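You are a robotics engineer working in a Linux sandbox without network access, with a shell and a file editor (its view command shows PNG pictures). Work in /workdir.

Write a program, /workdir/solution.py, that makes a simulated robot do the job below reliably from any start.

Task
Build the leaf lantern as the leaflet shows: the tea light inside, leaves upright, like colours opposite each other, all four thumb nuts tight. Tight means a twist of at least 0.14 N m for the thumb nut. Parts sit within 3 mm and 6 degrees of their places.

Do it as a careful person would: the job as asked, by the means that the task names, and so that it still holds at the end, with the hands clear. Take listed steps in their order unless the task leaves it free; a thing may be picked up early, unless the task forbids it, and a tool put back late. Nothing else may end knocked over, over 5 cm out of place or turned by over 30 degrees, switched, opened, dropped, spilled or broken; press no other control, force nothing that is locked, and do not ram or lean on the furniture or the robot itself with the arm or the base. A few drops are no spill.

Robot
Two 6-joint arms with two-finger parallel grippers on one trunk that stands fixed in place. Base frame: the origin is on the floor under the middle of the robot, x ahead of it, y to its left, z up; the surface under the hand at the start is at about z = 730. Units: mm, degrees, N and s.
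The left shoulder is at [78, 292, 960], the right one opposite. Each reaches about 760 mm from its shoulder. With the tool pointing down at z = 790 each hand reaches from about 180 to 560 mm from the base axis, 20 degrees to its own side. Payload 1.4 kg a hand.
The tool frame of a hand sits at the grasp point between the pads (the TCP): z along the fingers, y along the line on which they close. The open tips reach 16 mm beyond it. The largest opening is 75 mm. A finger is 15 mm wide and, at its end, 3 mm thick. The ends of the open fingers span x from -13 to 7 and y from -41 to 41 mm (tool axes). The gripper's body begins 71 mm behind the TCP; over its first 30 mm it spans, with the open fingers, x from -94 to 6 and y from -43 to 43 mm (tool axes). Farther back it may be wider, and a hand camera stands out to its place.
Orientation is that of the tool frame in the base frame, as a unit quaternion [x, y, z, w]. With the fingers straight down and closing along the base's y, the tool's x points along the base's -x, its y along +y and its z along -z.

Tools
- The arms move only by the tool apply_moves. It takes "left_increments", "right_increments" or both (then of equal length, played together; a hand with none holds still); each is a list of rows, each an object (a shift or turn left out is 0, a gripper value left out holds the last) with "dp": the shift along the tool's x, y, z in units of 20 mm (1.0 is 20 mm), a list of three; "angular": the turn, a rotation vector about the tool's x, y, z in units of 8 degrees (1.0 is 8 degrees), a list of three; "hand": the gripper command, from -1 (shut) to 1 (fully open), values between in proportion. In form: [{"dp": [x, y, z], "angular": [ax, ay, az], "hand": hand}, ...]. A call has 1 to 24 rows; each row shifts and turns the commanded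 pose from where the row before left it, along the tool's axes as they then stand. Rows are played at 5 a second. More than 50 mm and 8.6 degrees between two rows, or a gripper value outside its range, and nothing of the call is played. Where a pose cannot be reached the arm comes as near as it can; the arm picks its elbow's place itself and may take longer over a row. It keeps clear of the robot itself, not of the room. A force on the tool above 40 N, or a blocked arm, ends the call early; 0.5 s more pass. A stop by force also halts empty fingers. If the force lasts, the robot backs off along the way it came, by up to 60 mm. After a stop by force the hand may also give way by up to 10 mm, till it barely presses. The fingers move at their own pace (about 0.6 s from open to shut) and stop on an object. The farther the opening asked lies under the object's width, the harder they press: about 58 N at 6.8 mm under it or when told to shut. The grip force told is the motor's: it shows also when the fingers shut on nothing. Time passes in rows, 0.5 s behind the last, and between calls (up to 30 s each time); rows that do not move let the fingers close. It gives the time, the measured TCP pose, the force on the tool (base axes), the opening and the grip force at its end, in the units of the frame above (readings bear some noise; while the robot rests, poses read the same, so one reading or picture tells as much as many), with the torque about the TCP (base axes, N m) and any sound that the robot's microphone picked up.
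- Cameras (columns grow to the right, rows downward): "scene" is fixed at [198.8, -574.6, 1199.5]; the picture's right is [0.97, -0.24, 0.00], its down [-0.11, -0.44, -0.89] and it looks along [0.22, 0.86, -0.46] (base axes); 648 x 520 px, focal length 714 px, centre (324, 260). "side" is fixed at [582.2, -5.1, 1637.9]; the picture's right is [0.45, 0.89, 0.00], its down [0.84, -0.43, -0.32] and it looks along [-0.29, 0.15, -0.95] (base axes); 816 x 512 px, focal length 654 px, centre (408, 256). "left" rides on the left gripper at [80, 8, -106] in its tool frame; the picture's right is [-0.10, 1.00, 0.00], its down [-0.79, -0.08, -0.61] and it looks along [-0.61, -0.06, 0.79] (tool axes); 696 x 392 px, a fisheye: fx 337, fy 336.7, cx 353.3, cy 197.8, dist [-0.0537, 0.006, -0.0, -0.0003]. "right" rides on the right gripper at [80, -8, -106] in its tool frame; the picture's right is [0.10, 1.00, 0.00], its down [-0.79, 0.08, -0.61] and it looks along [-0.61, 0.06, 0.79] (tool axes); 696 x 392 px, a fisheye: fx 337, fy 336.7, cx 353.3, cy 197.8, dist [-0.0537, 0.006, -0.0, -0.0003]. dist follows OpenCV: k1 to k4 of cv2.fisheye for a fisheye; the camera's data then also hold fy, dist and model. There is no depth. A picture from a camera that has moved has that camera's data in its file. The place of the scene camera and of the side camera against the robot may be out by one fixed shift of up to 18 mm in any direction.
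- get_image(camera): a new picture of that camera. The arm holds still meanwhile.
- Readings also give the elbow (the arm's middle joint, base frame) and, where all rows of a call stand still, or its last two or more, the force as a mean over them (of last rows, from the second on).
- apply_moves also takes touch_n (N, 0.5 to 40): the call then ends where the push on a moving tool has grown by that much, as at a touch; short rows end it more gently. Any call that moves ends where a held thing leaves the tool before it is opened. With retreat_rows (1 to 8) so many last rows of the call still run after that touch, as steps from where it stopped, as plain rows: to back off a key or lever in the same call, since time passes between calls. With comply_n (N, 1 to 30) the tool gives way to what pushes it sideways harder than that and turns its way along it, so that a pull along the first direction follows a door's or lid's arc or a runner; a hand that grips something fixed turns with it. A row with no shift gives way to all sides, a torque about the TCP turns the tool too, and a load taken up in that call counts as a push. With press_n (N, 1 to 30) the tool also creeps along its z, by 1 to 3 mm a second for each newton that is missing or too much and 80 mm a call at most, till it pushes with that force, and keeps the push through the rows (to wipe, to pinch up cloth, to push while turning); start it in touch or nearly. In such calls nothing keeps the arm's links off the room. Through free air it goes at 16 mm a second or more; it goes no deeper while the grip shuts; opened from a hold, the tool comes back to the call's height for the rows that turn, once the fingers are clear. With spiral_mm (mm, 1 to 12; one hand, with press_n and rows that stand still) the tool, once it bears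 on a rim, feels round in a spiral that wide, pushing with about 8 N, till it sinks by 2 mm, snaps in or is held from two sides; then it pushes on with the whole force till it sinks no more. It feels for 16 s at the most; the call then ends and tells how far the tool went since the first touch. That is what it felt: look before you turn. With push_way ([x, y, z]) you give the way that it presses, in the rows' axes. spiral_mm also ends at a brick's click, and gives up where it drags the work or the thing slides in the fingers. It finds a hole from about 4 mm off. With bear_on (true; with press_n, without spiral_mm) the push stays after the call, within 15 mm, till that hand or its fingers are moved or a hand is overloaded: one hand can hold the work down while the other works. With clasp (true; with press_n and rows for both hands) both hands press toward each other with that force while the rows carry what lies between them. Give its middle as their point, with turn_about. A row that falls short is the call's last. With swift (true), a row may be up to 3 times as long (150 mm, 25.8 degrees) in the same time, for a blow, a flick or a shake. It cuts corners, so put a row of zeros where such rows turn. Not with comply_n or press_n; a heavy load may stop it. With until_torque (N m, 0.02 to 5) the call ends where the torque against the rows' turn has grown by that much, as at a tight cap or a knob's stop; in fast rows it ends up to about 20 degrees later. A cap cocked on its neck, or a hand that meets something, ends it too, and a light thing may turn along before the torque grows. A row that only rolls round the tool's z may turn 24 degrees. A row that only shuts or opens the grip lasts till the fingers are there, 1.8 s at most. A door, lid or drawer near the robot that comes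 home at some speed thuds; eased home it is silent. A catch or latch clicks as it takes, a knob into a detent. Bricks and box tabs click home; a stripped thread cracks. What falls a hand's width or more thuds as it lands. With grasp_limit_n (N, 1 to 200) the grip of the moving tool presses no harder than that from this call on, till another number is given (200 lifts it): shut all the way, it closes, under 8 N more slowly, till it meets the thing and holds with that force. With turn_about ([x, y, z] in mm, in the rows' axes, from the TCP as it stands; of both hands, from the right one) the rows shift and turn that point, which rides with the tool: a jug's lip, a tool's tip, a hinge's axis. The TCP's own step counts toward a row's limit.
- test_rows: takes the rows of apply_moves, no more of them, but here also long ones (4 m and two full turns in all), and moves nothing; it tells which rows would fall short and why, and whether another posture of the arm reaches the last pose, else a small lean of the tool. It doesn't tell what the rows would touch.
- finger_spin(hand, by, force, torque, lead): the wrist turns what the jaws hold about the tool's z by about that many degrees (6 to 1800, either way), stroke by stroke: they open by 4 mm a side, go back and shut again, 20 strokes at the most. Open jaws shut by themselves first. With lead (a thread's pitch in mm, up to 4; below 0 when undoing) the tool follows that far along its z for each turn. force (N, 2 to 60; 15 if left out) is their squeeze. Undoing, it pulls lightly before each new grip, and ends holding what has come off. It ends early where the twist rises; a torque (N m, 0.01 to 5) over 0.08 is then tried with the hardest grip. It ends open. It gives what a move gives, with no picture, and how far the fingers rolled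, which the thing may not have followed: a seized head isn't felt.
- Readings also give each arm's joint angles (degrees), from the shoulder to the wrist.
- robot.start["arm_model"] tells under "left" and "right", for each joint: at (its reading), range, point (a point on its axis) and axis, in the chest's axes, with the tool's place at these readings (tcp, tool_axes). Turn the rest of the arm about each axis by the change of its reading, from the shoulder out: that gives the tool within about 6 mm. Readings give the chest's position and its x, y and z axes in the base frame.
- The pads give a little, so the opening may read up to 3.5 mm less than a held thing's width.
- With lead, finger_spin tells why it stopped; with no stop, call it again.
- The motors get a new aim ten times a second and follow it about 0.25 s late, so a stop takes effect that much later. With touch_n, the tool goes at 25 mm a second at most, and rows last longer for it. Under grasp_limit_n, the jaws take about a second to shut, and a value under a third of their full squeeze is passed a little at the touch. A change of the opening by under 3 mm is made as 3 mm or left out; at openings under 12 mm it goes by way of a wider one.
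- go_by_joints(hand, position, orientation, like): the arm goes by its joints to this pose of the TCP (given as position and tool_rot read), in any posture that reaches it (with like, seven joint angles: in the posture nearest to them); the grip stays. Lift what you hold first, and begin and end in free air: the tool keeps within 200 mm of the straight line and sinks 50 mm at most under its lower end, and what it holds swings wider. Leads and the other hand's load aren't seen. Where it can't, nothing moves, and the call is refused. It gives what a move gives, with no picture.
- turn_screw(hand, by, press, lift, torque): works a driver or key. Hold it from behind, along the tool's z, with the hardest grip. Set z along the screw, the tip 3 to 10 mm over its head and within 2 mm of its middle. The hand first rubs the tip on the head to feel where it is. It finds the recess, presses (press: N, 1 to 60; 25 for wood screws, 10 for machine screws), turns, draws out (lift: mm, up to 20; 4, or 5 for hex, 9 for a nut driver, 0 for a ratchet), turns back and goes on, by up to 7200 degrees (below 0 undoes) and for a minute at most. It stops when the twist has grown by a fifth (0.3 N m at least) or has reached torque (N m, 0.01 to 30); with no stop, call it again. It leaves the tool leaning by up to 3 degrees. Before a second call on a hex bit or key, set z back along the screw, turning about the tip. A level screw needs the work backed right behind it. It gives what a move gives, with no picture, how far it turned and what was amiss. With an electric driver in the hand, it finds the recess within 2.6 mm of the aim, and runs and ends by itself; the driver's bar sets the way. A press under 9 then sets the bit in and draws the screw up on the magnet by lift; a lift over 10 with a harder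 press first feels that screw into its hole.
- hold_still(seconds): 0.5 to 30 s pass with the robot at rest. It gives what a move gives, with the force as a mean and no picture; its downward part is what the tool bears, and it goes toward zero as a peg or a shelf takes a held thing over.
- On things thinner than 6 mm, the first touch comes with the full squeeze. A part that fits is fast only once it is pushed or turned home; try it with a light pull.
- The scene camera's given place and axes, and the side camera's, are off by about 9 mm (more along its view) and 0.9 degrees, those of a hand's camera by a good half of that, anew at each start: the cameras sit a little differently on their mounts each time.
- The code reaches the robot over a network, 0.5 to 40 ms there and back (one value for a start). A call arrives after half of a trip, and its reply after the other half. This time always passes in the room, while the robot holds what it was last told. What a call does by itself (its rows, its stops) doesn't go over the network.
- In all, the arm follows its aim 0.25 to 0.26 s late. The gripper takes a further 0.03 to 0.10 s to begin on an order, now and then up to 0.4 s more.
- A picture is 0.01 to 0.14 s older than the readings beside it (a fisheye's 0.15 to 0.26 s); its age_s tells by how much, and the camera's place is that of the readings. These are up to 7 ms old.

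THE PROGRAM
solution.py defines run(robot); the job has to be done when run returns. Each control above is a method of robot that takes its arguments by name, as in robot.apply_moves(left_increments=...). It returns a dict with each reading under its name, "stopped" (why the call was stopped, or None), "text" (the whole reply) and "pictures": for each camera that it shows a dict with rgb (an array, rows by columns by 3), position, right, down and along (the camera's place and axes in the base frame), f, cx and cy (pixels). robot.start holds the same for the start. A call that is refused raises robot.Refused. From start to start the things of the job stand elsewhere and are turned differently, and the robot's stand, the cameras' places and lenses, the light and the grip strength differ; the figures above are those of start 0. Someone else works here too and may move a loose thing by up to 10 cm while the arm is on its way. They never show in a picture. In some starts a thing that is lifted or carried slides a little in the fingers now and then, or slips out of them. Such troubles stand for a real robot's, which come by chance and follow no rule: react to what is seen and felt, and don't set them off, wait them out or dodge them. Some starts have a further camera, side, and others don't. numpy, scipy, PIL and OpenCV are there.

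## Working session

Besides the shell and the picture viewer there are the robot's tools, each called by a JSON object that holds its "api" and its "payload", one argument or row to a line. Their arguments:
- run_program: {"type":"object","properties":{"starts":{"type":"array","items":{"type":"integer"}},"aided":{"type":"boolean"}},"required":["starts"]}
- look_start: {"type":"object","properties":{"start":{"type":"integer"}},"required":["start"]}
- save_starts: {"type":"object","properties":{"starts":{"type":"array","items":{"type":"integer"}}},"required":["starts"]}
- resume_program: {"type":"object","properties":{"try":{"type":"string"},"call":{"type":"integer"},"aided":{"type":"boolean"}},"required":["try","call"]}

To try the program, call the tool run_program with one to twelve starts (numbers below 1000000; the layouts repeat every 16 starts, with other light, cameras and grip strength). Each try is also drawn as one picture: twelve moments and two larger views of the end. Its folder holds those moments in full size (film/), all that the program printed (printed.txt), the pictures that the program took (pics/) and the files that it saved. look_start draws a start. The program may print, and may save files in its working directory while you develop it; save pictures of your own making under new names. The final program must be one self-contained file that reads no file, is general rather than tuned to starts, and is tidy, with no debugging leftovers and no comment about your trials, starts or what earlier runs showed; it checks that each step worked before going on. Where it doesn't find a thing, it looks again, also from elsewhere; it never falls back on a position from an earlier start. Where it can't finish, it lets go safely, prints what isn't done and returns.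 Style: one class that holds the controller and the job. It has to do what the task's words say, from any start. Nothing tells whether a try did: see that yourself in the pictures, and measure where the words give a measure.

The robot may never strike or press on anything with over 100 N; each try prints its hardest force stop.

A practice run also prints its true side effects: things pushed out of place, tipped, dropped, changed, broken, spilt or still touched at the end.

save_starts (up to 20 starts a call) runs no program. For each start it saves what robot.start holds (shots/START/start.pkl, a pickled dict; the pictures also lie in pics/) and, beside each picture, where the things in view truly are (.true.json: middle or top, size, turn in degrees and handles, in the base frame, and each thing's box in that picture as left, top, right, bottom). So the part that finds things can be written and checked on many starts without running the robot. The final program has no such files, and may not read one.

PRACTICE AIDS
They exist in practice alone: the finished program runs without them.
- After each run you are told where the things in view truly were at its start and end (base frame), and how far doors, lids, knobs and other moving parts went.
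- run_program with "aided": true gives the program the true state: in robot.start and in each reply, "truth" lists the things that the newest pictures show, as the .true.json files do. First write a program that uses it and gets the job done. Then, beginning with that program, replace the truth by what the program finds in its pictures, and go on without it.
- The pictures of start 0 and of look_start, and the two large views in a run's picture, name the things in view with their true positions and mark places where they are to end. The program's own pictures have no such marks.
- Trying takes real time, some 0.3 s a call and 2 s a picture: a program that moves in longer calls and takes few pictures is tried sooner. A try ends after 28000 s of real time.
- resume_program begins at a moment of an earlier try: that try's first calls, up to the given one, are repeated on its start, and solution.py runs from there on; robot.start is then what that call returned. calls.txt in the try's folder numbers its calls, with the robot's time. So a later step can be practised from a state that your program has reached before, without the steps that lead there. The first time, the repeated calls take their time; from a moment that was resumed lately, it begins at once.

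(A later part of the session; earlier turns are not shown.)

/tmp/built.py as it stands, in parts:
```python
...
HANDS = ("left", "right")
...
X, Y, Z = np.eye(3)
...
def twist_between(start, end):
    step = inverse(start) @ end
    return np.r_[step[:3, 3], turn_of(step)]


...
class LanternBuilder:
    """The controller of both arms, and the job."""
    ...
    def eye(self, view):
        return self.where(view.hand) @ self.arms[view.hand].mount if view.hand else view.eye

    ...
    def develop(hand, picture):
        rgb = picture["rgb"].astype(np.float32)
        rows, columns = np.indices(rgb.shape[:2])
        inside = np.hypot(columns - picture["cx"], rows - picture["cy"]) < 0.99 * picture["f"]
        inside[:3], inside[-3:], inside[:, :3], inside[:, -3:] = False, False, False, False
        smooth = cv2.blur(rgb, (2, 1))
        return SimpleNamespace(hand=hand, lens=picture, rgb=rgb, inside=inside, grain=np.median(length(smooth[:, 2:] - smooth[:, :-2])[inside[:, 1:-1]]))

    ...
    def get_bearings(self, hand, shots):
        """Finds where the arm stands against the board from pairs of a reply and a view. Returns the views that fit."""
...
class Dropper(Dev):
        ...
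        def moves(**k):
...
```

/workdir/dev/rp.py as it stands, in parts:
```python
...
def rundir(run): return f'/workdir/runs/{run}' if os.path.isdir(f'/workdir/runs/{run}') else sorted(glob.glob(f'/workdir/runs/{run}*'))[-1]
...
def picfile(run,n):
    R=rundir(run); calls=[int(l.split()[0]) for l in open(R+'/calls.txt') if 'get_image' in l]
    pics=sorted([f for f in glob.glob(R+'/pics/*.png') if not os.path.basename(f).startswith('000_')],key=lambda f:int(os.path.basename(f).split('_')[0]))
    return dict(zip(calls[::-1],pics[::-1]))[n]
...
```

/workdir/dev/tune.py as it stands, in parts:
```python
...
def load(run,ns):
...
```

{"api": "run_program", "payload": {
  "starts": [100,102,103,104,107,109,110,111,113,114,117,124]
}}

```text
start 100: the program ran to its end; ended at 802 s after 730 calls; force stops 0; side effects: none; picture: runs/035_start100/film.png
truly, at the start (base frame, mm): battery tea light middle [410.0, -379.0, 755.0], turned -89.0 degrees; grooved post middle [350.0, 287.0, 789.0], turned -90.0 degrees; lantern pane middle [394.0, -263.0, 788.0], turned -90.0 degrees; grooved post middle [350.0, 232.0, 789.0], turned -90.0 degrees; lantern pane middle [484.0, -263.0, 788.0], turned -90.0 degrees; grooved post middle [350.0, 177.0, 789.0], turned -90.0 degrees; lantern pane middle [529.0, -263.0, 788.0], turned -90.0 degrees; grooved post middle [350.0, 122.0, 789.0], turned -90.0 degrees; lantern pane middle [439.0, -263.0, 788.0], turned -90.0 degrees; lantern roof middle [498.0, 178.0, 749.0], turned -52.0 degrees; lantern dome middle [479.0, -161.0, 757.0], turned 86.0 degrees; thumb nut middle [358.0, -102.0, 747.0], turned -28.0 degrees; thumb nut middle [353.0, 43.0, 747.0], turned -167.0 degrees; thumb nut middle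 [336.0, -7.0, 746.0], turned 51.0 degrees; thumb nut middle [295.0, -113.0, 746.0], turned -90.0 degrees; lantern work board middle [400.0, -28.0, 745.0], turned -90.0 degrees
truly, at the end (base frame, mm): battery tea light middle [450.0, -26.0, 768.0], turned -55.0 degrees; grooved post middle [501.0, 22.0, 801.0], turned -91.0 degrees; lantern pane middle [450.0, -77.0, 800.0], turned 179.0 degrees; grooved post middle [399.0, -77.0, 801.0], turned -179.0 degrees; lantern pane middle [451.0, 23.0, 800.0], turned 180.0 degrees; grooved post middle [401.0, 23.0, 801.0], turned 179.0 degrees; lantern pane middle [500.0, -29.0, 800.0], turned -91.0 degrees; grooved post middle [500.0, -78.0, 801.0], turned 89.0 degrees; lantern pane middle [400.0, -26.0, 800.0], turned -91.0 degrees; lantern roof middle [451.0, -27.0, 862.0], turned -91.0 degrees; lantern dome middle [450.0, -27.0, 882.0], turned 92.0 degrees; thumb nut middle [355.0, -104.0, 747.0], turned -27.0 degrees; thumb nut middle [501.0, 22.0, 869.0], turned 129.0 degrees; thumb nut middle [401.0, 23.0, 869.0], turned 69.0 degrees; thumb nut middle [500.0, -78.0, 869.0], turned -134.0 degrees; lantern base middle [450.0, -27.0, 803.0], turned -91.0 degrees
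survey 32; light 73; clear 73; bring 73; light 73; *drop [!88 the post slipped out of the fingers] @post0 112,100,11 L89 post0 178; post3 219; *drop [!230 the post slipped out of the fingers] @post2 -49,258,50 L1 post2 292; post1 348; pane3 393; pane2 434; pane0 480; pane1 530; roof 568; nut2 603; nut0 630; nut1 668; *drop [!681 the dome slipped out of the fingers] @dome 88,-129,18 L0 dome 730; 1576 s real, 206 cpu

start 102: the program ran to its end; ended at 811 s after 719 calls; force stops 0; side effects: none; picture: runs/035_start102/film.png
truly, at the start (base frame, mm): battery tea light middle [191.0, 38.0, 755.0], turned -123.0 degrees; grooved post middle [300.0, 287.0, 789.0], turned -90.0 degrees; lantern pane middle [343.0, -263.0, 788.0], turned -90.0 degrees; grooved post middle [300.0, 232.0, 789.0], turned -90.0 degrees; lantern pane middle [433.0, -263.0, 788.0], turned -90.0 degrees; grooved post middle [300.0, 177.0, 789.0], turned -90.0 degrees; lantern pane middle [478.0, -263.0, 788.0], turned -90.0 degrees; grooved post middle [300.0, 122.0, 789.0], turned -90.0 degrees; lantern pane middle [388.0, -263.0, 788.0], turned -90.0 degrees; lantern roof middle [417.0, 218.0, 749.0], turned 92.0 degrees; lantern dome middle [249.0, -386.0, 757.0], turned -15.0 degrees; thumb nut middle [299.0, 58.0, 746.0], turned -121.0 degrees; thumb nut middle [284.0, -33.0, 746.0], turned 175.0 degrees; thumb nut middle [302.0, -87.0, 746.0], turned 162.0 degrees; thumb nut middle [245.0, -35.0, 746.0], turned -118.0 degrees; lantern work board middle [350.0, -28.0, 745.0], turned -90.0 degrees
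truly, at the end (base frame, mm): battery tea light middle [406.0, -28.0, 768.0], turned -120.0 degrees; grooved post middle [355.0, 22.0, 801.0], turned -90.0 degrees; lantern pane middle [454.0, -29.0, 800.0], turned -90.0 degrees; grooved post middle [355.0, -78.0, 801.0], turned -88.0 degrees; lantern pane middle [405.0, -78.0, 800.0], turned 180.0 degrees; grooved post middle [455.0, 21.0, 801.0], turned -3.0 degrees; lantern pane middle [355.0, -28.0, 800.0], turned -91.0 degrees; grooved post middle [455.0, -78.0, 801.0], turned 179.0 degrees; lantern pane middle [404.0, 22.0, 800.0], turned 180.0 degrees; lantern roof middle [464.0, 83.0, 794.0], turned 87.0 degrees; lantern dome middle [249.0, -386.0, 757.0], turned -15.0 degrees; thumb nut middle [355.0, 22.0, 869.0], turned -97.0 degrees; thumb nut middle [455.0, 22.0, 869.0], turned -154.0 degrees; thumb nut middle [302.0, -87.0, 746.0], turned 162.0 degrees; thumb nut middle [455.0, -78.0, 869.0], turned 156.0 degrees; lantern base middle [405.0, -28.0, 803.0], turned -90.0 degrees
survey 32; clear 52; bring 52; light 86; post0 137; post1 180; post2 232; *drop [!248 the post slipped out of the fingers] @post3 -38,239,25 L90 post3 327; pane0 384; pane1 450; pane2 491; pane3 537; *drop [!550 the roof slipped out of the fingers] @roof 114,111,55 L47 [!562 the left hand finds no free way] [!562 the left hand finds no free way] [!562 the left hand finds no free way] [!562 the left hand finds no free way] GIVEUP stand 564; *drop [!577 the thumb nut slipped out of the fingers] @nut2 -61,16,7 L0 nut2 620; *drop [!636 the thumb nut slipped out of the fingers] @nut1 -52,86,7 L0 nut1 690; nut0 719; 1565 s real, 217 cpu

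start 103: the program ran to its end; ended at 784 s after 770 calls; force stops 0; side effects: none; picture: runs/035_start103/film.png
truly, at the start (base frame, mm): battery tea light middle [294.0, -141.0, 755.0], turned 67.0 degrees; grooved post middle [300.0, 437.0, 789.0], turned -90.0 degrees; lantern pane middle [343.0, -113.0, 788.0], turned -90.0 degrees; grooved post middle [300.0, 382.0, 789.0], turned -90.0 degrees; lantern pane middle [433.0, -113.0, 788.0], turned -90.0 degrees; grooved post middle [300.0, 327.0, 789.0], turned -90.0 degrees; lantern pane middle [478.0, -113.0, 788.0], turned -90.0 degrees; grooved post middle [300.0, 272.0, 789.0], turned -90.0 degrees; lantern pane middle [388.0, -113.0, 788.0], turned -90.0 degrees; lantern roof middle [412.0, 385.0, 749.0], turned 170.0 degrees; lantern dome middle [476.0, -3.0, 757.0], turned 88.0 degrees; thumb nut middle [246.0, 154.0, 746.0], turned 163.0 degrees; thumb nut middle [286.0, 173.0, 746.0], turned -87.0 degrees; thumb nut middle [353.0, 229.0, 746.0], turned 45.0 degrees; thumb nut middle [293.0, 35.0, 746.0], turned -132.0 degrees; lantern work board middle [350.0, 122.0, 745.0], turned -90.0 degrees
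truly, at the end (base frame, mm): grooved post middle [438.0, -26.0, 800.0], turned 98.0 degrees; lantern pane middle [430.0, 23.0, 800.0], turned -82.0 degrees; grooved post middle [325.0, 59.0, 802.0], turned -174.0 degrees; lantern pane middle [389.0, -33.0, 799.0], turned -172.0 degrees; grooved post middle [339.0, -40.0, 800.0], turned -170.0 degrees; lantern pane middle [331.0, 9.0, 800.0], turned -82.0 degrees; grooved post middle [423.0, 73.0, 802.0], turned -82.0 degrees; lantern pane middle [375.0, 66.0, 801.0], turned -171.0 degrees; lantern roof middle [381.0, 16.0, 862.0], turned 98.0 degrees; lantern dome middle [382.0, 16.0, 882.0], turned 97.0 degrees; thumb nut middle [246.0, 154.0, 746.0], turned 163.0 degrees; thumb nut middle [325.0, 58.0, 869.0], turned -120.0 degrees; thumb nut middle [424.0, 72.0, 870.0], turned 0.0 degrees; thumb nut middle [438.0, -27.0, 868.0], turned 120.0 degrees; lantern base middle [381.0, 16.0, 803.0], turned -82.0 degrees; lantern work board middle [350.0, 122.0, 745.0], turned -90.0 degrees
survey 32; clear 74; bring 103; *drop [!138 the tea light slipped out of the fingers] @light -97,-266,16 L0 light 181; post3 224; post0 282; post1 324; post2 368; pane0 436; pane1 476; pane2 517; pane3 564; roof 603; nut1 641; *drop [!655 the thumb nut slipped out of the fingers] @nut2 -64,52,7 L0 nut2 703; nut0 733; dome 770; 1551 s real, 190 cpu

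start 104: the program ran to its end; ended at 817 s after 749 calls; force stops 0; side effects: none; picture: runs/035_start104/film.png
truly, at the start (base frame, mm): battery tea light middle [438.0, -95.0, 755.0], turned -173.0 degrees; grooved post middle [400.0, 337.0, 789.0], turned -90.0 degrees; lantern pane middle [443.0, -213.0, 788.0], turned -90.0 degrees; grooved post middle [400.0, 282.0, 789.0], turned -90.0 degrees; lantern pane middle [533.0, -213.0, 788.0], turned -90.0 degrees; grooved post middle [400.0, 227.0, 789.0], turned -90.0 degrees; lantern pane middle [578.0, -213.0, 788.0], turned -90.0 degrees; grooved post middle [400.0, 172.0, 789.0], turned -90.0 degrees; lantern pane middle [488.0, -213.0, 788.0], turned -90.0 degrees; lantern roof middle [555.0, 251.0, 749.0], turned -112.0 degrees; lantern dome middle [399.0, -246.0, 757.0], turned 93.0 degrees; thumb nut middle [411.0, 33.0, 747.0], turned 124.0 degrees; thumb nut middle [388.0, 115.0, 746.0], turned 154.0 degrees; thumb nut middle [375.0, -39.0, 746.0], turned 6.0 degrees; thumb nut middle [345.0, 111.0, 746.0], turned -52.0 degrees; lantern work board middle [450.0, 22.0, 745.0], turned -90.0 degrees
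truly, at the end (base frame, mm): battery tea light middle [379.0, -39.0, 767.0], turned -160.0 degrees; grooved post middle [434.0, 5.0, 801.0], turned -98.0 degrees; lantern pane middle [427.0, -45.0, 800.0], turned -98.0 degrees; grooved post middle [421.0, -95.0, 801.0], turned 174.0 degrees; lantern pane middle [372.0, -88.0, 800.0], turned 173.0 degrees; grooved post middle [322.0, -82.0, 800.0], turned 175.0 degrees; lantern pane middle [328.0, -32.0, 799.0], turned -97.0 degrees; grooved post middle [334.0, 17.0, 800.0], turned 172.0 degrees; lantern pane middle [385.0, 11.0, 800.0], turned 173.0 degrees; lantern roof middle [512.0, 92.0, 751.0], turned -145.0 degrees; lantern dome middle [399.0, -246.0, 757.0], turned 93.0 degrees; thumb nut middle [433.0, 4.0, 869.0], turned 159.0 degrees; thumb nut middle [334.0, 17.0, 868.0], turned 106.0 degrees; thumb nut middle [421.0, -95.0, 869.0], turned -71.0 degrees; thumb nut middle [345.0, 111.0, 746.0], turned -52.0 degrees; lantern base middle [378.0, -39.0, 802.0], turned -97.0 degrees
survey 32; light 68; clear 109; bring 139; light 139; post2 195; post3 244; post1 291; post0 338; pane0 390; pane1 435; pane2 483; pane3 525; *drop [!539 the roof slipped out of the fingers] @roof 62,70,-4 L180 [!548 the roof lies where no hand can take it] @roof 62,70,-4 L180 [!556 the roof lies where no hand can take it] @roof 62,70,-4 L180 [!563 the roof lies where no hand can take it] @roof 62,70,-4 L180 [!570 the roof lies where no hand can take it] GIVEUP stand 572; nut2 626; *drop [!639 the thumb nut slipped out of the fingers] @nut1 -60,92,7 L0 nut1 698; *drop [!711 the thumb nut slipped out of the fingers] @nut3 -153,111,7 L0 nut3 749; 1624 s real, 242 cpu

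start 107: the program ran to its end; ended at 870 s after 814 calls; force stops 0; side effects: none; picture: runs/035_start107/film.png
truly, at the start (base frame, mm): battery tea light middle [338.0, -103.0, 755.0], turned -75.0 degrees; grooved post middle [450.0, 237.0, 789.0], turned -90.0 degrees; lantern pane middle [493.0, -313.0, 788.0], turned -90.0 degrees; grooved post middle [450.0, 182.0, 789.0], turned -90.0 degrees; lantern pane middle [583.0, -313.0, 788.0], turned -90.0 degrees; grooved post middle [450.0, 127.0, 789.0], turned -90.0 degrees; lantern pane middle [628.0, -313.0, 788.0], turned -90.0 degrees; grooved post middle [450.0, 72.0, 789.0], turned -90.0 degrees; lantern pane middle [538.0, -313.0, 788.0], turned -90.0 degrees; lantern roof middle [589.0, 133.0, 749.0], turned 79.0 degrees; lantern dome middle [368.0, -420.0, 757.0], turned 42.0 degrees; thumb nut middle [535.0, 22.0, 747.0], turned 38.0 degrees; thumb nut middle [446.0, -28.0, 746.0], turned 57.0 degrees; thumb nut middle [491.0, -189.0, 746.0], turned 121.0 degrees; thumb nut middle [437.0, -128.0, 746.0], turned -28.0 degrees; lantern work board middle [500.0, -78.0, 745.0], turned -90.0 degrees
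truly, at the end (base frame, mm): battery tea light middle [405.0, -41.0, 767.0], turned -81.0 degrees; grooved post middle [458.0, 5.0, 801.0], turned -96.0 degrees; lantern pane middle [409.0, 8.0, 800.0], turned 175.0 degrees; grooved post middle [350.0, -86.0, 800.0], turned 177.0 degrees; lantern pane middle [400.0, -90.0, 800.0], turned -5.0 degrees; grooved post middle [359.0, 13.0, 800.0], turned 85.0 degrees; lantern pane middle [354.0, -37.0, 799.0], turned -95.0 degrees; grooved post middle [449.0, -95.0, 801.0], turned -95.0 degrees; lantern pane middle [453.0, -45.0, 800.0], turned -95.0 degrees; lantern roof middle [404.0, -41.0, 861.0], turned 85.0 degrees; lantern dome middle [402.0, -41.0, 881.0], turned 96.0 degrees; thumb nut middle [358.0, 13.0, 868.0], turned -11.0 degrees; thumb nut middle [380.0, -161.0, 746.0], turned -3.0 degrees; thumb nut middle [449.0, -96.0, 869.0], turned 100.0 degrees; thumb nut middle [458.0, 4.0, 869.0], turned -56.0 degrees; lantern base middle [404.0, -41.0, 802.0], turned -95.0 degrees
survey 32; light 75; clear 136; bring 181; light 181; post0 222; post3 263; post2 312; *drop [!327 the post slipped out of the fingers] @post1 -120,236,10 L90 post1 406; pane1 451; pane0 502; pane2 554; pane3 608; roof 653; *drop [!666 the thumb nut slipped out of the fingers] @nut2 -11,-113,7 L0 nut2 701; nut0 728; nut1 755; *drop [!769 the dome slipped out of the fingers] @dome -73,-257,18 L0 dome 814; 1622 s real, 201 cpu

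start 109: the program ran to its end; ended at 805 s after 744 calls; force stops 0; side effects: none; picture: runs/035_start109/film.png
truly, at the start (base frame, mm): battery tea light middle [287.0, -47.0, 755.0], turned 139.0 degrees; grooved post middle [350.0, 287.0, 789.0], turned -90.0 degrees; lantern pane middle [393.0, -263.0, 788.0], turned -90.0 degrees; grooved post middle [350.0, 232.0, 789.0], turned -90.0 degrees; lantern pane middle [483.0, -263.0, 788.0], turned -90.0 degrees; grooved post middle [350.0, 177.0, 789.0], turned -90.0 degrees; lantern pane middle [528.0, -263.0, 788.0], turned -90.0 degrees; grooved post middle [350.0, 122.0, 789.0], turned -90.0 degrees; lantern pane middle [438.0, -263.0, 788.0], turned -90.0 degrees; lantern roof middle [513.0, 149.0, 749.0], turned 3.0 degrees; lantern dome middle [343.0, -361.0, 757.0], turned 95.0 degrees; thumb nut middle [295.0, 52.0, 746.0], turned -90.0 degrees; thumb nut middle [343.0, -91.0, 746.0], turned 26.0 degrees; thumb nut middle [347.0, -137.0, 746.0], turned 20.0 degrees; thumb nut middle [340.0, -15.0, 746.0], turned 96.0 degrees; lantern work board middle [400.0, -28.0, 745.0], turned -90.0 degrees
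truly, at the end (base frame, mm): battery tea light middle [455.0, -27.0, 768.0], turned 111.0 degrees; grooved post middle [505.0, 23.0, 801.0], turned -91.0 degrees; lantern pane middle [455.0, -77.0, 800.0], turned 180.0 degrees; grooved post middle [404.0, -77.0, 801.0], turned -90.0 degrees; lantern pane middle [454.0, 23.0, 800.0], turned -180.0 degrees; grooved post middle [405.0, 23.0, 801.0], turned -90.0 degrees; lantern pane middle [504.0, -28.0, 800.0], turned -90.0 degrees; grooved post middle [505.0, -78.0, 801.0], turned -179.0 degrees; lantern pane middle [405.0, -27.0, 800.0], turned -90.0 degrees; lantern roof middle [455.0, -27.0, 862.0], turned 0.0 degrees; lantern dome middle [455.0, -27.0, 882.0], turned 144.0 degrees; thumb nut middle [405.0, 23.0, 869.0], turned -94.0 degrees; thumb nut middle [505.0, 23.0, 869.0], turned 12.0 degrees; thumb nut middle [505.0, -77.0, 869.0], turned 5.0 degrees; thumb nut middle [340.0, -15.0, 746.0], turned 96.0 degrees; lantern base middle [455.0, -27.0, 803.0], turned -90.0 degrees
survey 32; light 67; clear 67; bring 67; light 67; post0 109; *drop [!120 the post slipped out of the fingers] @post3 -49,315,50 L0 post3 183; post2 238; post1 276; pane3 323; pane2 369; pane0 414; pane1 461; *drop [!475 the roof slipped out of the fingers] @roof 112,177,11 L0 roof 517; *drop [!530 the thumb nut slipped out of the fingers] @nut2 39,-172,7 L0 nut2 568; *drop [!581 the thumb nut slipped out of the fingers] @nut1 -98,72,7 L0 nut1 628; *drop [!642 the thumb nut slipped out of the fingers] @nut3 -60,-63,7 L0 nut3 694; *drop [!708 the dome slipped out of the fingers] @dome -56,-334,18 L0 dome 744; 1573 s real, 209 cpu

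start 110: the program ran to its end; ended at 99 s after 54 calls; force stops 0; side effects: none; picture: runs/035_start110/film.png
truly, at the start (base frame, mm): battery tea light middle [232.0, 106.0, 755.0], turned 138.0 degrees; grooved post middle [300.0, 337.0, 789.0], turned -90.0 degrees; lantern pane middle [344.0, -213.0, 788.0], turned -90.0 degrees; grooved post middle [300.0, 282.0, 789.0], turned -90.0 degrees; lantern pane middle [434.0, -213.0, 788.0], turned -90.0 degrees; grooved post middle [300.0, 227.0, 789.0], turned -90.0 degrees; lantern pane middle [479.0, -213.0, 788.0], turned -90.0 degrees; grooved post middle [300.0, 172.0, 789.0], turned -90.0 degrees; lantern pane middle [389.0, -213.0, 788.0], turned -90.0 degrees; lantern roof middle [422.0, 292.0, 749.0], turned -51.0 degrees; lantern dome middle [222.0, -264.0, 757.0], turned -161.0 degrees; thumb nut middle [298.0, 113.0, 746.0], turned -153.0 degrees; thumb nut middle [301.0, 30.0, 746.0], turned 122.0 degrees; thumb nut middle [245.0, -8.0, 746.0], turned -90.0 degrees; thumb nut middle [295.0, -86.0, 746.0], turned -167.0 degrees; lantern work board middle [350.0, 22.0, 745.0], turned -90.0 degrees
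truly, at the end (base frame, mm): battery tea light middle [232.0, 106.0, 755.0], turned 138.0 degrees; grooved post middle [300.0, 337.0, 789.0], turned -90.0 degrees; lantern pane middle [344.0, -213.0, 788.0], turned -90.0 degrees; grooved post middle [300.0, 282.0, 789.0], turned -90.0 degrees; lantern pane middle [434.0, -213.0, 788.0], turned -90.0 degrees; grooved post middle [300.0, 227.0, 789.0], turned -90.0 degrees; lantern pane middle [479.0, -213.0, 788.0], turned -90.0 degrees; grooved post middle [300.0, 172.0, 789.0], turned -90.0 degrees; lantern pane middle [389.0, -213.0, 788.0], turned -90.0 degrees; lantern roof middle [422.0, 292.0, 749.0], turned -51.0 degrees; lantern dome middle [222.0, -264.0, 757.0], turned -161.0 degrees; thumb nut middle [298.0, 113.0, 746.0], turned -153.0 degrees; thumb nut middle [301.0, 30.0, 746.0], turned 122.0 degrees; thumb nut middle [245.0, -8.0, 746.0], turned -90.0 degrees; thumb nut middle [295.0, -86.0, 746.0], turned -167.0 degrees; leaf pane middle [346.0, 508.0, 739.0], turned 0.0 degrees
EXC 54 Trouble('the cameras on the hands do not find the work board')
245 s real, 31 cpu

start 111: the program ran to its end; ended at 1009 s after 940 calls; force stops 0; side effects: none; picture: runs/035_start111/film.png
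truly, at the start (base frame, mm): battery tea light middle [335.0, -114.0, 755.0], turned 34.0 degrees; grooved post middle [450.0, 287.0, 789.0], turned -90.0 degrees; lantern pane middle [494.0, -263.0, 788.0], turned -90.0 degrees; grooved post middle [450.0, 232.0, 789.0], turned -90.0 degrees; lantern pane middle [584.0, -263.0, 788.0], turned -90.0 degrees; grooved post middle [450.0, 177.0, 789.0], turned -90.0 degrees; lantern pane middle [629.0, -263.0, 788.0], turned -90.0 degrees; grooved post middle [450.0, 122.0, 789.0], turned -90.0 degrees; lantern pane middle [539.0, -263.0, 788.0], turned -90.0 degrees; lantern roof middle [553.0, 216.0, 749.0], turned -4.0 degrees; lantern dome middle [340.0, -202.0, 757.0], turned 87.0 degrees; thumb nut middle [447.0, 53.0, 746.0], turned 48.0 degrees; thumb nut middle [504.0, 79.0, 746.0], turned -101.0 degrees; thumb nut middle [401.0, -27.0, 746.0], turned 118.0 degrees; thumb nut middle [456.0, -47.0, 747.0], turned -17.0 degrees; leaf pane middle [496.0, 458.0, 739.0], turned 0.0 degrees
truly, at the end (base frame, mm): battery tea light middle [412.0, -16.0, 767.0], turned 42.0 degrees; grooved post middle [473.0, -50.0, 801.0], turned -164.0 degrees; lantern pane middle [398.0, 33.0, 800.0], turned -164.0 degrees; grooved post middle [446.0, 46.0, 801.0], turned -165.0 degrees; lantern pane middle [425.0, -63.0, 800.0], turned 16.0 degrees; grooved post middle [377.0, -77.0, 800.0], turned -165.0 degrees; lantern pane middle [364.0, -28.0, 799.0], turned -75.0 degrees; grooved post middle [350.0, 20.0, 800.0], turned -164.0 degrees; lantern pane middle [459.0, -2.0, 800.0], turned -75.0 degrees; lantern roof middle [411.0, -16.0, 861.0], turned -74.0 degrees; lantern dome middle [411.0, -15.0, 881.0], turned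 118.0 degrees; thumb nut middle [350.0, 19.0, 868.0], turned -6.0 degrees; thumb nut middle [446.0, 46.0, 869.0], turned -142.0 degrees; thumb nut middle [348.0, -125.0, 746.0], turned 111.0 degrees; thumb nut middle [473.0, -50.0, 869.0], turned -34.0 degrees; lantern base middle [412.0, -16.0, 802.0], turned -74.0 degrees
survey 32; *drop [!46 the tea light slipped out of the fingers] @light -145,-72,17 L0 light 100; [!134 the thumb nut slipped out of the fingers] @nut2 -72,102,7 L0 clear 182; bring 252; light 252; post3 297; post2 353; post1 396; post0 442; pane1 500; pane0 553; pane2 602; [!618 the pane slipped out of the fingers] @pane3 133,-237,49 L4 pane3 690; *drop [!705 the roof slipped out of the fingers] @roof 63,238,11 L0 roof 744; *drop [!758 the thumb nut slipped out of the fingers] @nut3 -26,-58,8 L0 nut3 826; nut2 853; *drop [!866 the thumb nut slipped out of the fingers] @nut0 3,108,7 L0 nut0 913; dome 940; 1872 s real, 256 cpu

start 113: the program ran to its end; ended at 797 s after 603 calls; force stops 0; side effects: none; picture: runs/035_start113/film.png
truly, at the start (base frame, mm): battery tea light middle [380.0, -340.0, 755.0], turned -19.0 degrees; grooved post middle [400.0, 287.0, 789.0], turned -90.0 degrees; lantern pane middle [443.0, -263.0, 788.0], turned -90.0 degrees; grooved post middle [400.0, 232.0, 789.0], turned -90.0 degrees; lantern pane middle [533.0, -263.0, 788.0], turned -90.0 degrees; grooved post middle [400.0, 177.0, 789.0], turned -90.0 degrees; lantern pane middle [578.0, -263.0, 788.0], turned -90.0 degrees; grooved post middle [400.0, 122.0, 789.0], turned -90.0 degrees; lantern pane middle [488.0, -263.0, 788.0], turned -90.0 degrees; lantern roof middle [512.0, 176.0, 749.0], turned -14.0 degrees;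 lantern dome middle [302.0, -321.0, 757.0], turned 83.0 degrees; thumb nut middle [341.0, 77.0, 746.0], turned -170.0 degrees; thumb nut middle [342.0, -53.0, 746.0], turned -168.0 degrees; thumb nut middle [403.0, 2.0, 746.0], turned -112.0 degrees; thumb nut middle [393.0, -56.0, 746.0], turned 22.0 degrees; leaf pane middle [446.0, 458.0, 739.0], turned 0.0 degrees
truly, at the end (base frame, mm): battery tea light middle [512.0, -150.0, 755.0], turned -13.0 degrees; grooved post middle [504.0, 294.0, 749.0], turned -64.0 degrees; lantern pane middle [447.0, -263.0, 788.0], turned -90.0 degrees; grooved post middle [423.0, 22.0, 801.0], turned -174.0 degrees; lantern pane middle [533.0, -263.0, 788.0], turned -90.0 degrees; grooved post middle [335.0, -88.0, 800.0], turned -174.0 degrees; lantern pane middle [578.0, -263.0, 788.0], turned -90.0 degrees; grooved post middle [324.0, 10.0, 800.0], turned -173.0 degrees; lantern pane middle [488.0, -263.0, 788.0], turned -90.0 degrees; lantern roof middle [379.0, -34.0, 861.0], turned -83.0 degrees; lantern dome middle [378.0, -33.0, 881.0], turned 118.0 degrees; thumb nut middle [423.0, 22.0, 869.0], turned -162.0 degrees; thumb nut middle [434.0, -78.0, 869.0], turned 158.0 degrees; thumb nut middle [323.0, 11.0, 868.0], turned -164.0 degrees; thumb nut middle [314.0, -142.0, 746.0], turned 22.0 degrees; lantern base middle [379.0, -33.0, 802.0], turned -84.0 degrees
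survey 32; [!35 the tea light is not where it was] @light -47,-225,16 L0 [!56 the right hand did not get there: out of reach] [!58 the right hand did not get there: out of reach] [!59 the right hand did not get there: out of reach] [!60 the right hand did not get there: out of reach] GIVEUP stand 72; clear 134; bring 175; *drop [!188 the post slipped out of the fingers] @post3 54,322,10 L90 [!197 the post lies where no hand can take it] @post3 53,323,10 L90 [!206 the post lies where no hand can take it] @post3 53,323,10 L90 [!215 the post lies where no hand can take it] @post3 53,323,10 L90 [!224 the post lies where no hand can take it] GIVEUP stand 226; post2 265; post1 322; post0 368; roof 411; *drop [!426 the thumb nut slipped out of the fingers] @nut3 -104,-145,7 L0 nut3 479; nut0 505; nut1 545; *drop [!558 the dome slipped out of the fingers] @dome -101,-258,18 L0 dome 603; 1439 s real, 230 cpu

start 114: the program ran to its end; ended at 1299 s after 941 calls; force stops 0; side effects: none; picture: runs/035_start114/film.png
truly, at the start (base frame, mm): battery tea light middle [407.0, -220.0, 755.0], turned -16.0 degrees; grooved post middle [400.0, 287.0, 789.0], turned -90.0 degrees; lantern pane middle [447.0, -263.0, 788.0], turned -90.0 degrees; grooved post middle [400.0, 232.0, 789.0], turned -90.0 degrees; lantern pane middle [533.0, -263.0, 788.0], turned -90.0 degrees; grooved post middle [400.0, 177.0, 789.0], turned -90.0 degrees; lantern pane middle [578.0, -263.0, 788.0], turned -90.0 degrees; grooved post middle [400.0, 122.0, 789.0], turned -90.0 degrees; lantern pane middle [489.0, -263.0, 788.0], turned -90.0 degrees; lantern roof middle [565.0, 254.0, 749.0], turned -175.0 degrees; lantern dome middle [495.0, -162.0, 757.0], turned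 -141.0 degrees; thumb nut middle [487.0, 69.0, 747.0], turned -90.0 degrees; thumb nut middle [345.0, -3.0, 746.0], turned -90.0 degrees; thumb nut middle [405.0, -106.0, 747.0], turned 169.0 degrees; thumb nut middle [347.0, -45.0, 746.0], turned -137.0 degrees; lantern work board middle [450.0, -28.0, 745.0], turned -90.0 degrees
truly, at the end (base frame, mm): battery tea light middle [372.0, -189.0, 757.0], turned -125.0 degrees; grooved post middle [440.0, 10.0, 802.0], turned -95.0 degrees; lantern pane middle [437.0, -41.0, 801.0], turned -93.0 degrees; grooved post middle [334.0, -84.0, 800.0], turned 177.0 degrees; lantern pane middle [385.0, -87.0, 800.0], turned 177.0 degrees; grooved post middle [340.0, 16.0, 800.0], turned -93.0 degrees; lantern pane middle [337.0, -34.0, 799.0], turned -93.0 degrees; grooved post middle [434.0, -90.0, 802.0], turned 178.0 degrees; lantern pane middle [389.0, 13.0, 800.0], turned 177.0 degrees; lantern roof middle [386.0, -37.0, 861.0], turned 177.0 degrees; lantern dome middle [386.0, -38.0, 881.0], turned -115.0 degrees; thumb nut middle [339.0, 15.0, 868.0], turned -143.0 degrees; thumb nut middle [439.0, 10.0, 869.0], turned 36.0 degrees; thumb nut middle [459.0, -139.0, 749.0], turned 167.0 degrees; thumb nut middle [298.0, 85.0, 746.0], turned -137.0 degrees; lantern base middle [387.0, -37.0, 802.0], turned -93.0 degrees
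survey 32; *drop [!45 the tea light slipped out of the fingers] @light -34,-109,14 L131 [!74 the right hand did not get there: out of reach] [!89 the tea light has not stayed as it was put] @light 100,-354,16 L4 [!101 the tea light is not where it was] @light -82,-166,17 L0 [!121 the tea light is not where it was] GIVEUP stand 123; clear 188; bring 216; post0 262; post3 303; post2 344; post1 395; pane0 440; pane1 487; pane2 536; pane3 580; *drop [!595 the roof slipped out of the fingers] @roof 100,197,11 L0 roof 642; *drop [!655 the thumb nut slipped out of the fingers] @nut3 10,-107,7 L0 [!673 the thumb nut lies where no hand can take it] @nut3 10,-107,7 L0 [!682 the thumb nut lies where no hand can take it] @nut3 10,-107,7 L0 [!691 the thumb nut lies where no hand can take it] @nut3 10,-107,7 L0 [!700 the thumb nut lies where no hand can take it] GIVEUP stand 701; nut1 729; *drop [!741 the thumb nut slipped out of the fingers] @nut2 -15,83,8 L180 [!775 the thumb nut has not stayed as it was put] @nut2 14,108,11 L91 [!809 the thumb nut has not stayed as it was put] @nut2 15,108,10 L47 nut2 880; *drop [!891 the dome slipped out of the fingers] @dome 43,-135,18 L0 dome 941; 2196 s real, 410 cpu

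start 117: the program ran to its end; ended at 1060 s after 775 calls; force stops 0; side effects: none; picture: runs/035_start117/film.png
truly, at the start (base frame, mm): battery tea light middle [331.0, -211.0, 755.0], turned -70.0 degrees; grooved post middle [450.0, 337.0, 789.0], turned -90.0 degrees; lantern pane middle [493.0, -213.0, 788.0], turned -90.0 degrees; grooved post middle [450.0, 282.0, 789.0], turned -90.0 degrees; lantern pane middle [583.0, -213.0, 788.0], turned -90.0 degrees; grooved post middle [450.0, 227.0, 789.0], turned -90.0 degrees; lantern pane middle [628.0, -213.0, 788.0], turned -90.0 degrees; grooved post middle [450.0, 172.0, 789.0], turned -90.0 degrees; lantern pane middle [538.0, -213.0, 788.0], turned -90.0 degrees; lantern roof middle [607.0, 341.0, 749.0], turned 135.0 degrees; lantern dome middle [332.0, -73.0, 757.0], turned 172.0 degrees; thumb nut middle [469.0, 130.0, 746.0], turned -121.0 degrees; thumb nut middle [470.0, -74.0, 747.0], turned -29.0 degrees; thumb nut middle [396.0, 47.0, 746.0], turned 113.0 degrees; thumb nut middle [441.0, 76.0, 746.0], turned -83.0 degrees; leaf pane middle [496.0, 508.0, 739.0], turned 0.0 degrees
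truly, at the end (base frame, mm): battery tea light middle [413.0, -36.0, 767.0], turned -26.0 degrees; grooved post middle [461.0, 13.0, 801.0], turned -89.0 degrees; lantern pane middle [497.0, -213.0, 788.0], turned -90.0 degrees; grooved post middle [362.0, -88.0, 800.0], turned -89.0 degrees; lantern pane middle [587.0, -213.0, 788.0], turned -90.0 degrees; grooved post middle [485.0, 266.0, 749.0], turned -167.0 degrees; lantern pane middle [632.0, -213.0, 788.0], turned -90.0 degrees; grooved post middle [361.0, 12.0, 800.0], turned -179.0 degrees; lantern pane middle [542.0, -213.0, 788.0], turned -90.0 degrees; lantern roof middle [411.0, -38.0, 861.0], turned 91.0 degrees; lantern dome middle [410.0, -38.0, 881.0], turned 155.0 degrees; thumb nut middle [469.0, 130.0, 746.0], turned -121.0 degrees; thumb nut middle [462.0, -87.0, 869.0], turned -140.0 degrees; thumb nut middle [460.0, 13.0, 869.0], turned 157.0 degrees; thumb nut middle [360.0, 12.0, 868.0], turned -95.0 degrees; lantern base middle [412.0, -38.0, 802.0], turned -89.0 degrees
survey 32; [!56 the thumb nut is not where it was] @nut2 -47,4,7 L1 clear 128; bring 164; *drop [!178 the tea light slipped out of the fingers] @light -169,-232,15 L1 light 217; *drop [!232 the post slipped out of the fingers] @post2 59,202,10 L90 [!246 the left hand does not see the post] [!251 the left hand does not see the post] [!252 the post lies where no hand can take it] @post2 59,202,11 L90 [!260 the post lies where no hand can take it] GIVEUP stand 262; post3 313; *drop [!326 the post slipped out of the fingers] @post1 -14,244,10 L90 [!336 the post lies where no hand can take it] @post1 59,202,10 L90 post1 423; post0 469; roof 496; *drop [!513 the thumb nut slipped out of the fingers] @nut3 35,-150,7 L180 [!542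 the thumb nut has not stayed as it was put] @nut3 -145,39,7 L180 [!573 the thumb nut has not stayed as it was put] @nut3 -156,193,9 L90 nut3 641; nut1 671; nut2 707; *drop [!721 the dome slipped out of the fingers] @dome -75,-115,137 L7 dome 775; 1784 s real, 311 cpu

start 124: the program ran to its end; ended at 888 s after 827 calls; force stops 0; side effects: none; picture: runs/035_start124/film.png
truly, at the start (base frame, mm): battery tea light middle [315.0, -1.0, 752.0], turned -65.0 degrees; grooved post middle [450.0, 287.0, 789.0], turned -90.0 degrees; lantern pane middle [493.0, -263.0, 788.0], turned -90.0 degrees; grooved post middle [450.0, 232.0, 789.0], turned -90.0 degrees; lantern pane middle [583.0, -263.0, 788.0], turned -90.0 degrees; grooved post middle [450.0, 177.0, 789.0], turned -90.0 degrees; lantern pane middle [628.0, -263.0, 788.0], turned -90.0 degrees; grooved post middle [450.0, 122.0, 789.0], turned -90.0 degrees; lantern pane middle [538.0, -263.0, 788.0], turned -90.0 degrees; lantern roof middle [633.0, 274.0, 749.0], turned 91.0 degrees; lantern dome middle [370.0, -250.0, 757.0], turned 64.0 degrees; thumb nut middle [397.0, -30.0, 746.0], turned -91.0 degrees; thumb nut middle [437.0, 9.0, 746.0], turned -136.0 degrees; thumb nut middle [455.0, 52.0, 747.0], turned -15.0 degrees; thumb nut middle [470.0, -133.0, 746.0], turned 7.0 degrees; leaf pane middle [496.0, 458.0, 739.0], turned 0.0 degrees
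truly, at the end (base frame, mm): battery tea light middle [411.0, -44.0, 767.0], turned -89.0 degrees; grooved post middle [451.0, -102.0, 801.0], turned -100.0 degrees; lantern pane middle [459.0, -52.0, 800.0], turned -99.0 degrees; grooved post middle [467.0, -3.0, 801.0], turned -97.0 degrees; lantern pane middle [402.0, -93.0, 800.0], turned -9.0 degrees; grooved post middle [352.0, -85.0, 800.0], turned -98.0 degrees; lantern pane middle [360.0, -36.0, 799.0], turned 81.0 degrees; grooved post middle [369.0, 13.0, 800.0], turned -102.0 degrees; lantern pane middle [418.0, 5.0, 800.0], turned 171.0 degrees; lantern roof middle [409.0, -45.0, 861.0], turned 81.0 degrees; lantern dome middle [410.0, -45.0, 881.0], turned 102.0 degrees; thumb nut middle [363.0, 148.0, 746.0], turned -121.0 degrees; thumb nut middle [467.0, -3.0, 869.0], turned -109.0 degrees; thumb nut middle [368.0, 13.0, 868.0], turned 56.0 degrees; thumb nut middle [450.0, -102.0, 869.0], turned 47.0 degrees; lantern base middle [410.0, -45.0, 802.0], turned -99.0 degrees
survey 32; *drop [!47 the tea light slipped out of the fingers] @light -164,44,17 L1 light 100; clear 187; bring 220; light 220; post3 268; post2 309; post1 353; post0 396; pane0 436; pane1 478; pane2 525; pane3 589; *drop [!602 the roof slipped out of the fingers] @roof 125,276,11 L0 roof 645; nut0 674; nut3 706; *drop [!719 the thumb nut slipped out of the fingers] @nut1 -103,101,7 L0 nut1 765; *drop [!778 the dome slipped out of the fingers] @dome -93,-130,18 L0 dome 827; 1665 s real, 216 cpu
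```

```bash
cd /workdir; ls runs/035_start110 runs/035_start110/pics | head -20; tail -5 runs/035_start110/log.txt | cut -c1-200; cat dev/off.py | head -60; python - <<'E'
import cv2,glob,numpy as np
fs=sorted(glob.glob('/workdir/runs/035_start110/pics/*.png')); fs=[f for f in fs if '000_' not in f]
L=[f for f in fs if 'left' in f]; R=[f for f in fs if 'right' in f]
ims=[cv2.imread(f) for f in (L[0],L[2],R[0],R[2])]+[np.max([cv2.imread(f) for f in X[:7]],0) for X in (L,R)]
cv2.imwrite('/workdir/v/a.png',np.vstack([np.hstack(ims[k:k+2]) for k in (0,2,4)]))
E
```

```text
runs/035_start110:
calls.txt
film
film.png
log.txt
moves.pkl
pics
printed.txt
solution.py

runs/035_start110/pics:
000_left.json
000_left.png
000_right.json
000_right.png
000_scene.json
000_scene.png
000_side.json
000_side.png
005_left.json
    ~~~~~~~~~~~~~~^^
  File "solution.py", line 1359, in survey
    raise self.Trouble("the cameras on the hands do not find the work board")
<run_path>.LanternBuilder.Trouble: the cameras on the hands do not find the work board

"""offline harness: builds the class from src and replays logs"""
import sys,pickle,glob,time,os
import numpy as np,cv2
np.set_printoptions(suppress=True,linewidth=200,precision=2)
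def load(files,head=''):
    g={}
    src=''
    for f in files:
        src+=head if f=='HEAD' else open('/workdir/src/'+f).read()
    open('/tmp/built.py','w').write(src)
    exec(compile(src,'/tmp/built.py','exec'),g); return g
def draw(G,s,view,found=None,names=None,k=2,gam=.7):
    im=cv2.resize((255*(view.rgb[:,:,::-1]/255)**gam).astype(np.uint8),None,fx=k,fy=k,interpolation=cv2.INTER_CUBIC)
    def dot(u,c,r=10): cv2.circle(im,tuple(int(a) for a in ((u+.5)*k-.5)*16),r,c,-1,cv2.LINE_AA,4)
    for n in names or []:
        F=s.where(n); P=G['place'](F,G['outline'](s.parts[n].form,G['place'](G['inverse'](F),s.eye(view)[:3,3]))[0])
        px,sh=s.in_sight(view,P)
        for u in px[sh]: dot(u,(0,0,255))
    for m in found or []:
        if m.view is view:
            for u in m.pixels[m.weight>0]: dot(u,(0,255,0),7)
    return im
def grid(ims,n=2):
    ims=list(ims)
    while len(ims)%n: ims.append(ims[0]*0)
    return np.vstack([np.hstack(ims[i:i+n]) for i in range(0,len(ims),n)])
```

View /workdir/v/a.png

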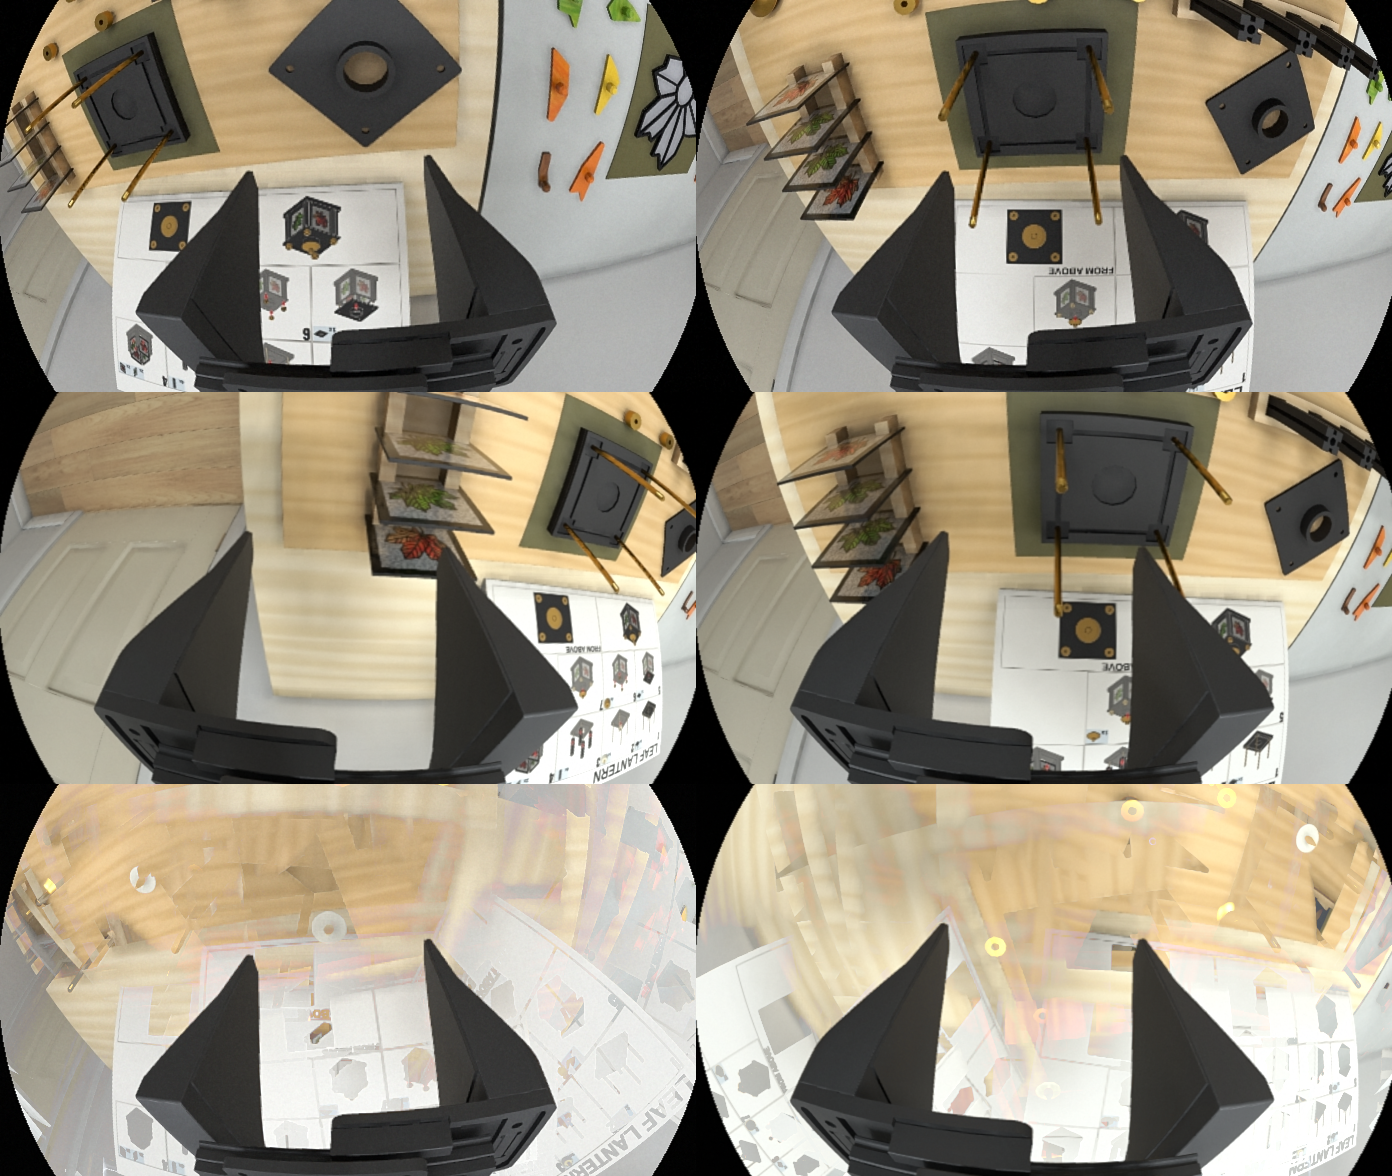

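```bash
cd /workdir/dev; cat > sr.py <<'E'
"""offline survey replay: sr.py RUN..."""
from rp import *
import json
def pic(f):
    d=json.load(open(f[:-4]+'.json')); d['rgb']=cv2.imread(f)[:,:,::-1]; return d
def shots_of(run):
    R=rundir(run); M=[]; f=open(R+'/moves.pkl','rb')
    while True:
        try: M.append(pickle.load(f))
        except EOFError: break
    calls=[int(l.split()[0]) for l in open(R+'/calls.txt') if 'get_image' in l]; rep={}; out={h:[] for h in HANDS}
    for m in M[:60]:
        n,h,rd=m[0],m[1],m[5]
        rep=dict(rep,**{h+'_position':rd[:3,3],h+'_tool_rot':Rotation.from_matrix(rd[:3,:3]).as_quat(),h+'_grip_width':75.})
        if n+1 in calls and len(out[h])<7 and n<34: out[h].append((rep,LanternBuilder.develop(h,pic(picfile(run,n+1)))))
    return out
class Sv(LanternBuilder):
    def lock_on(s,v):
        r=super().lock_on(v); print('%s%.2f'%('+' if r else '-',s.parts['board'].support),end=' '); return r
    def calibrate_camera(s,h,vs):
        fit=s.fit
        def g(*a): r=fit(*a); s.fs=s.parts['fingers']; return r
        s.fit=g; r=super().calibrate_camera(h,vs); del s.fit
        print('|',h[0],'cal %.2f'%s.fs.support,twist_between(np.eye(4),s.fs.local).round(1),end=' '); return r
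if __name__=='__main__':
  for run in sys.argv[1:]:
    S=shots_of(run); s=Sv(SimpleNamespace(start=S['left'][0][0])); print(run[-3:],end=' ')
    for h in HANDS: s.get_bearings(h,S[h])
    print()
E
python sr.py 035_start110 035_start102
```

```text
110 | l cal 1.00 [-0.3 -6.8 -0.3 -0.3 -0.1 -0.1] +0.97 +0.99 +0.99 +0.93 +0.98 +0.98 +0.97 +0.97 +0.99 +0.99 +0.93 +0.98 +0.98 +0.97 | r cal 0.62 [ 6.8 -0.4  1.5 -0.1  0.1  0.1] 
102 | l cal 1.00 [-0.4 -4.1 -5.3 -0.1 -0.6  0.3] +0.95 +1.00 +0.99 +0.99 +0.97 +0.98 +0.92 +0.95 +1.00 +0.99 +0.99 +0.96 +0.98 +0.95 | r cal 1.00 [-7.7  0.7  5.1  0.7  0.1  0.1] +0.96 +0.99 +1.00 +0.95 +0.91 +0.98 +0.98 +0.96 +0.99 +1.00 +0.95 +0.93 +0.97 +0.97 
```

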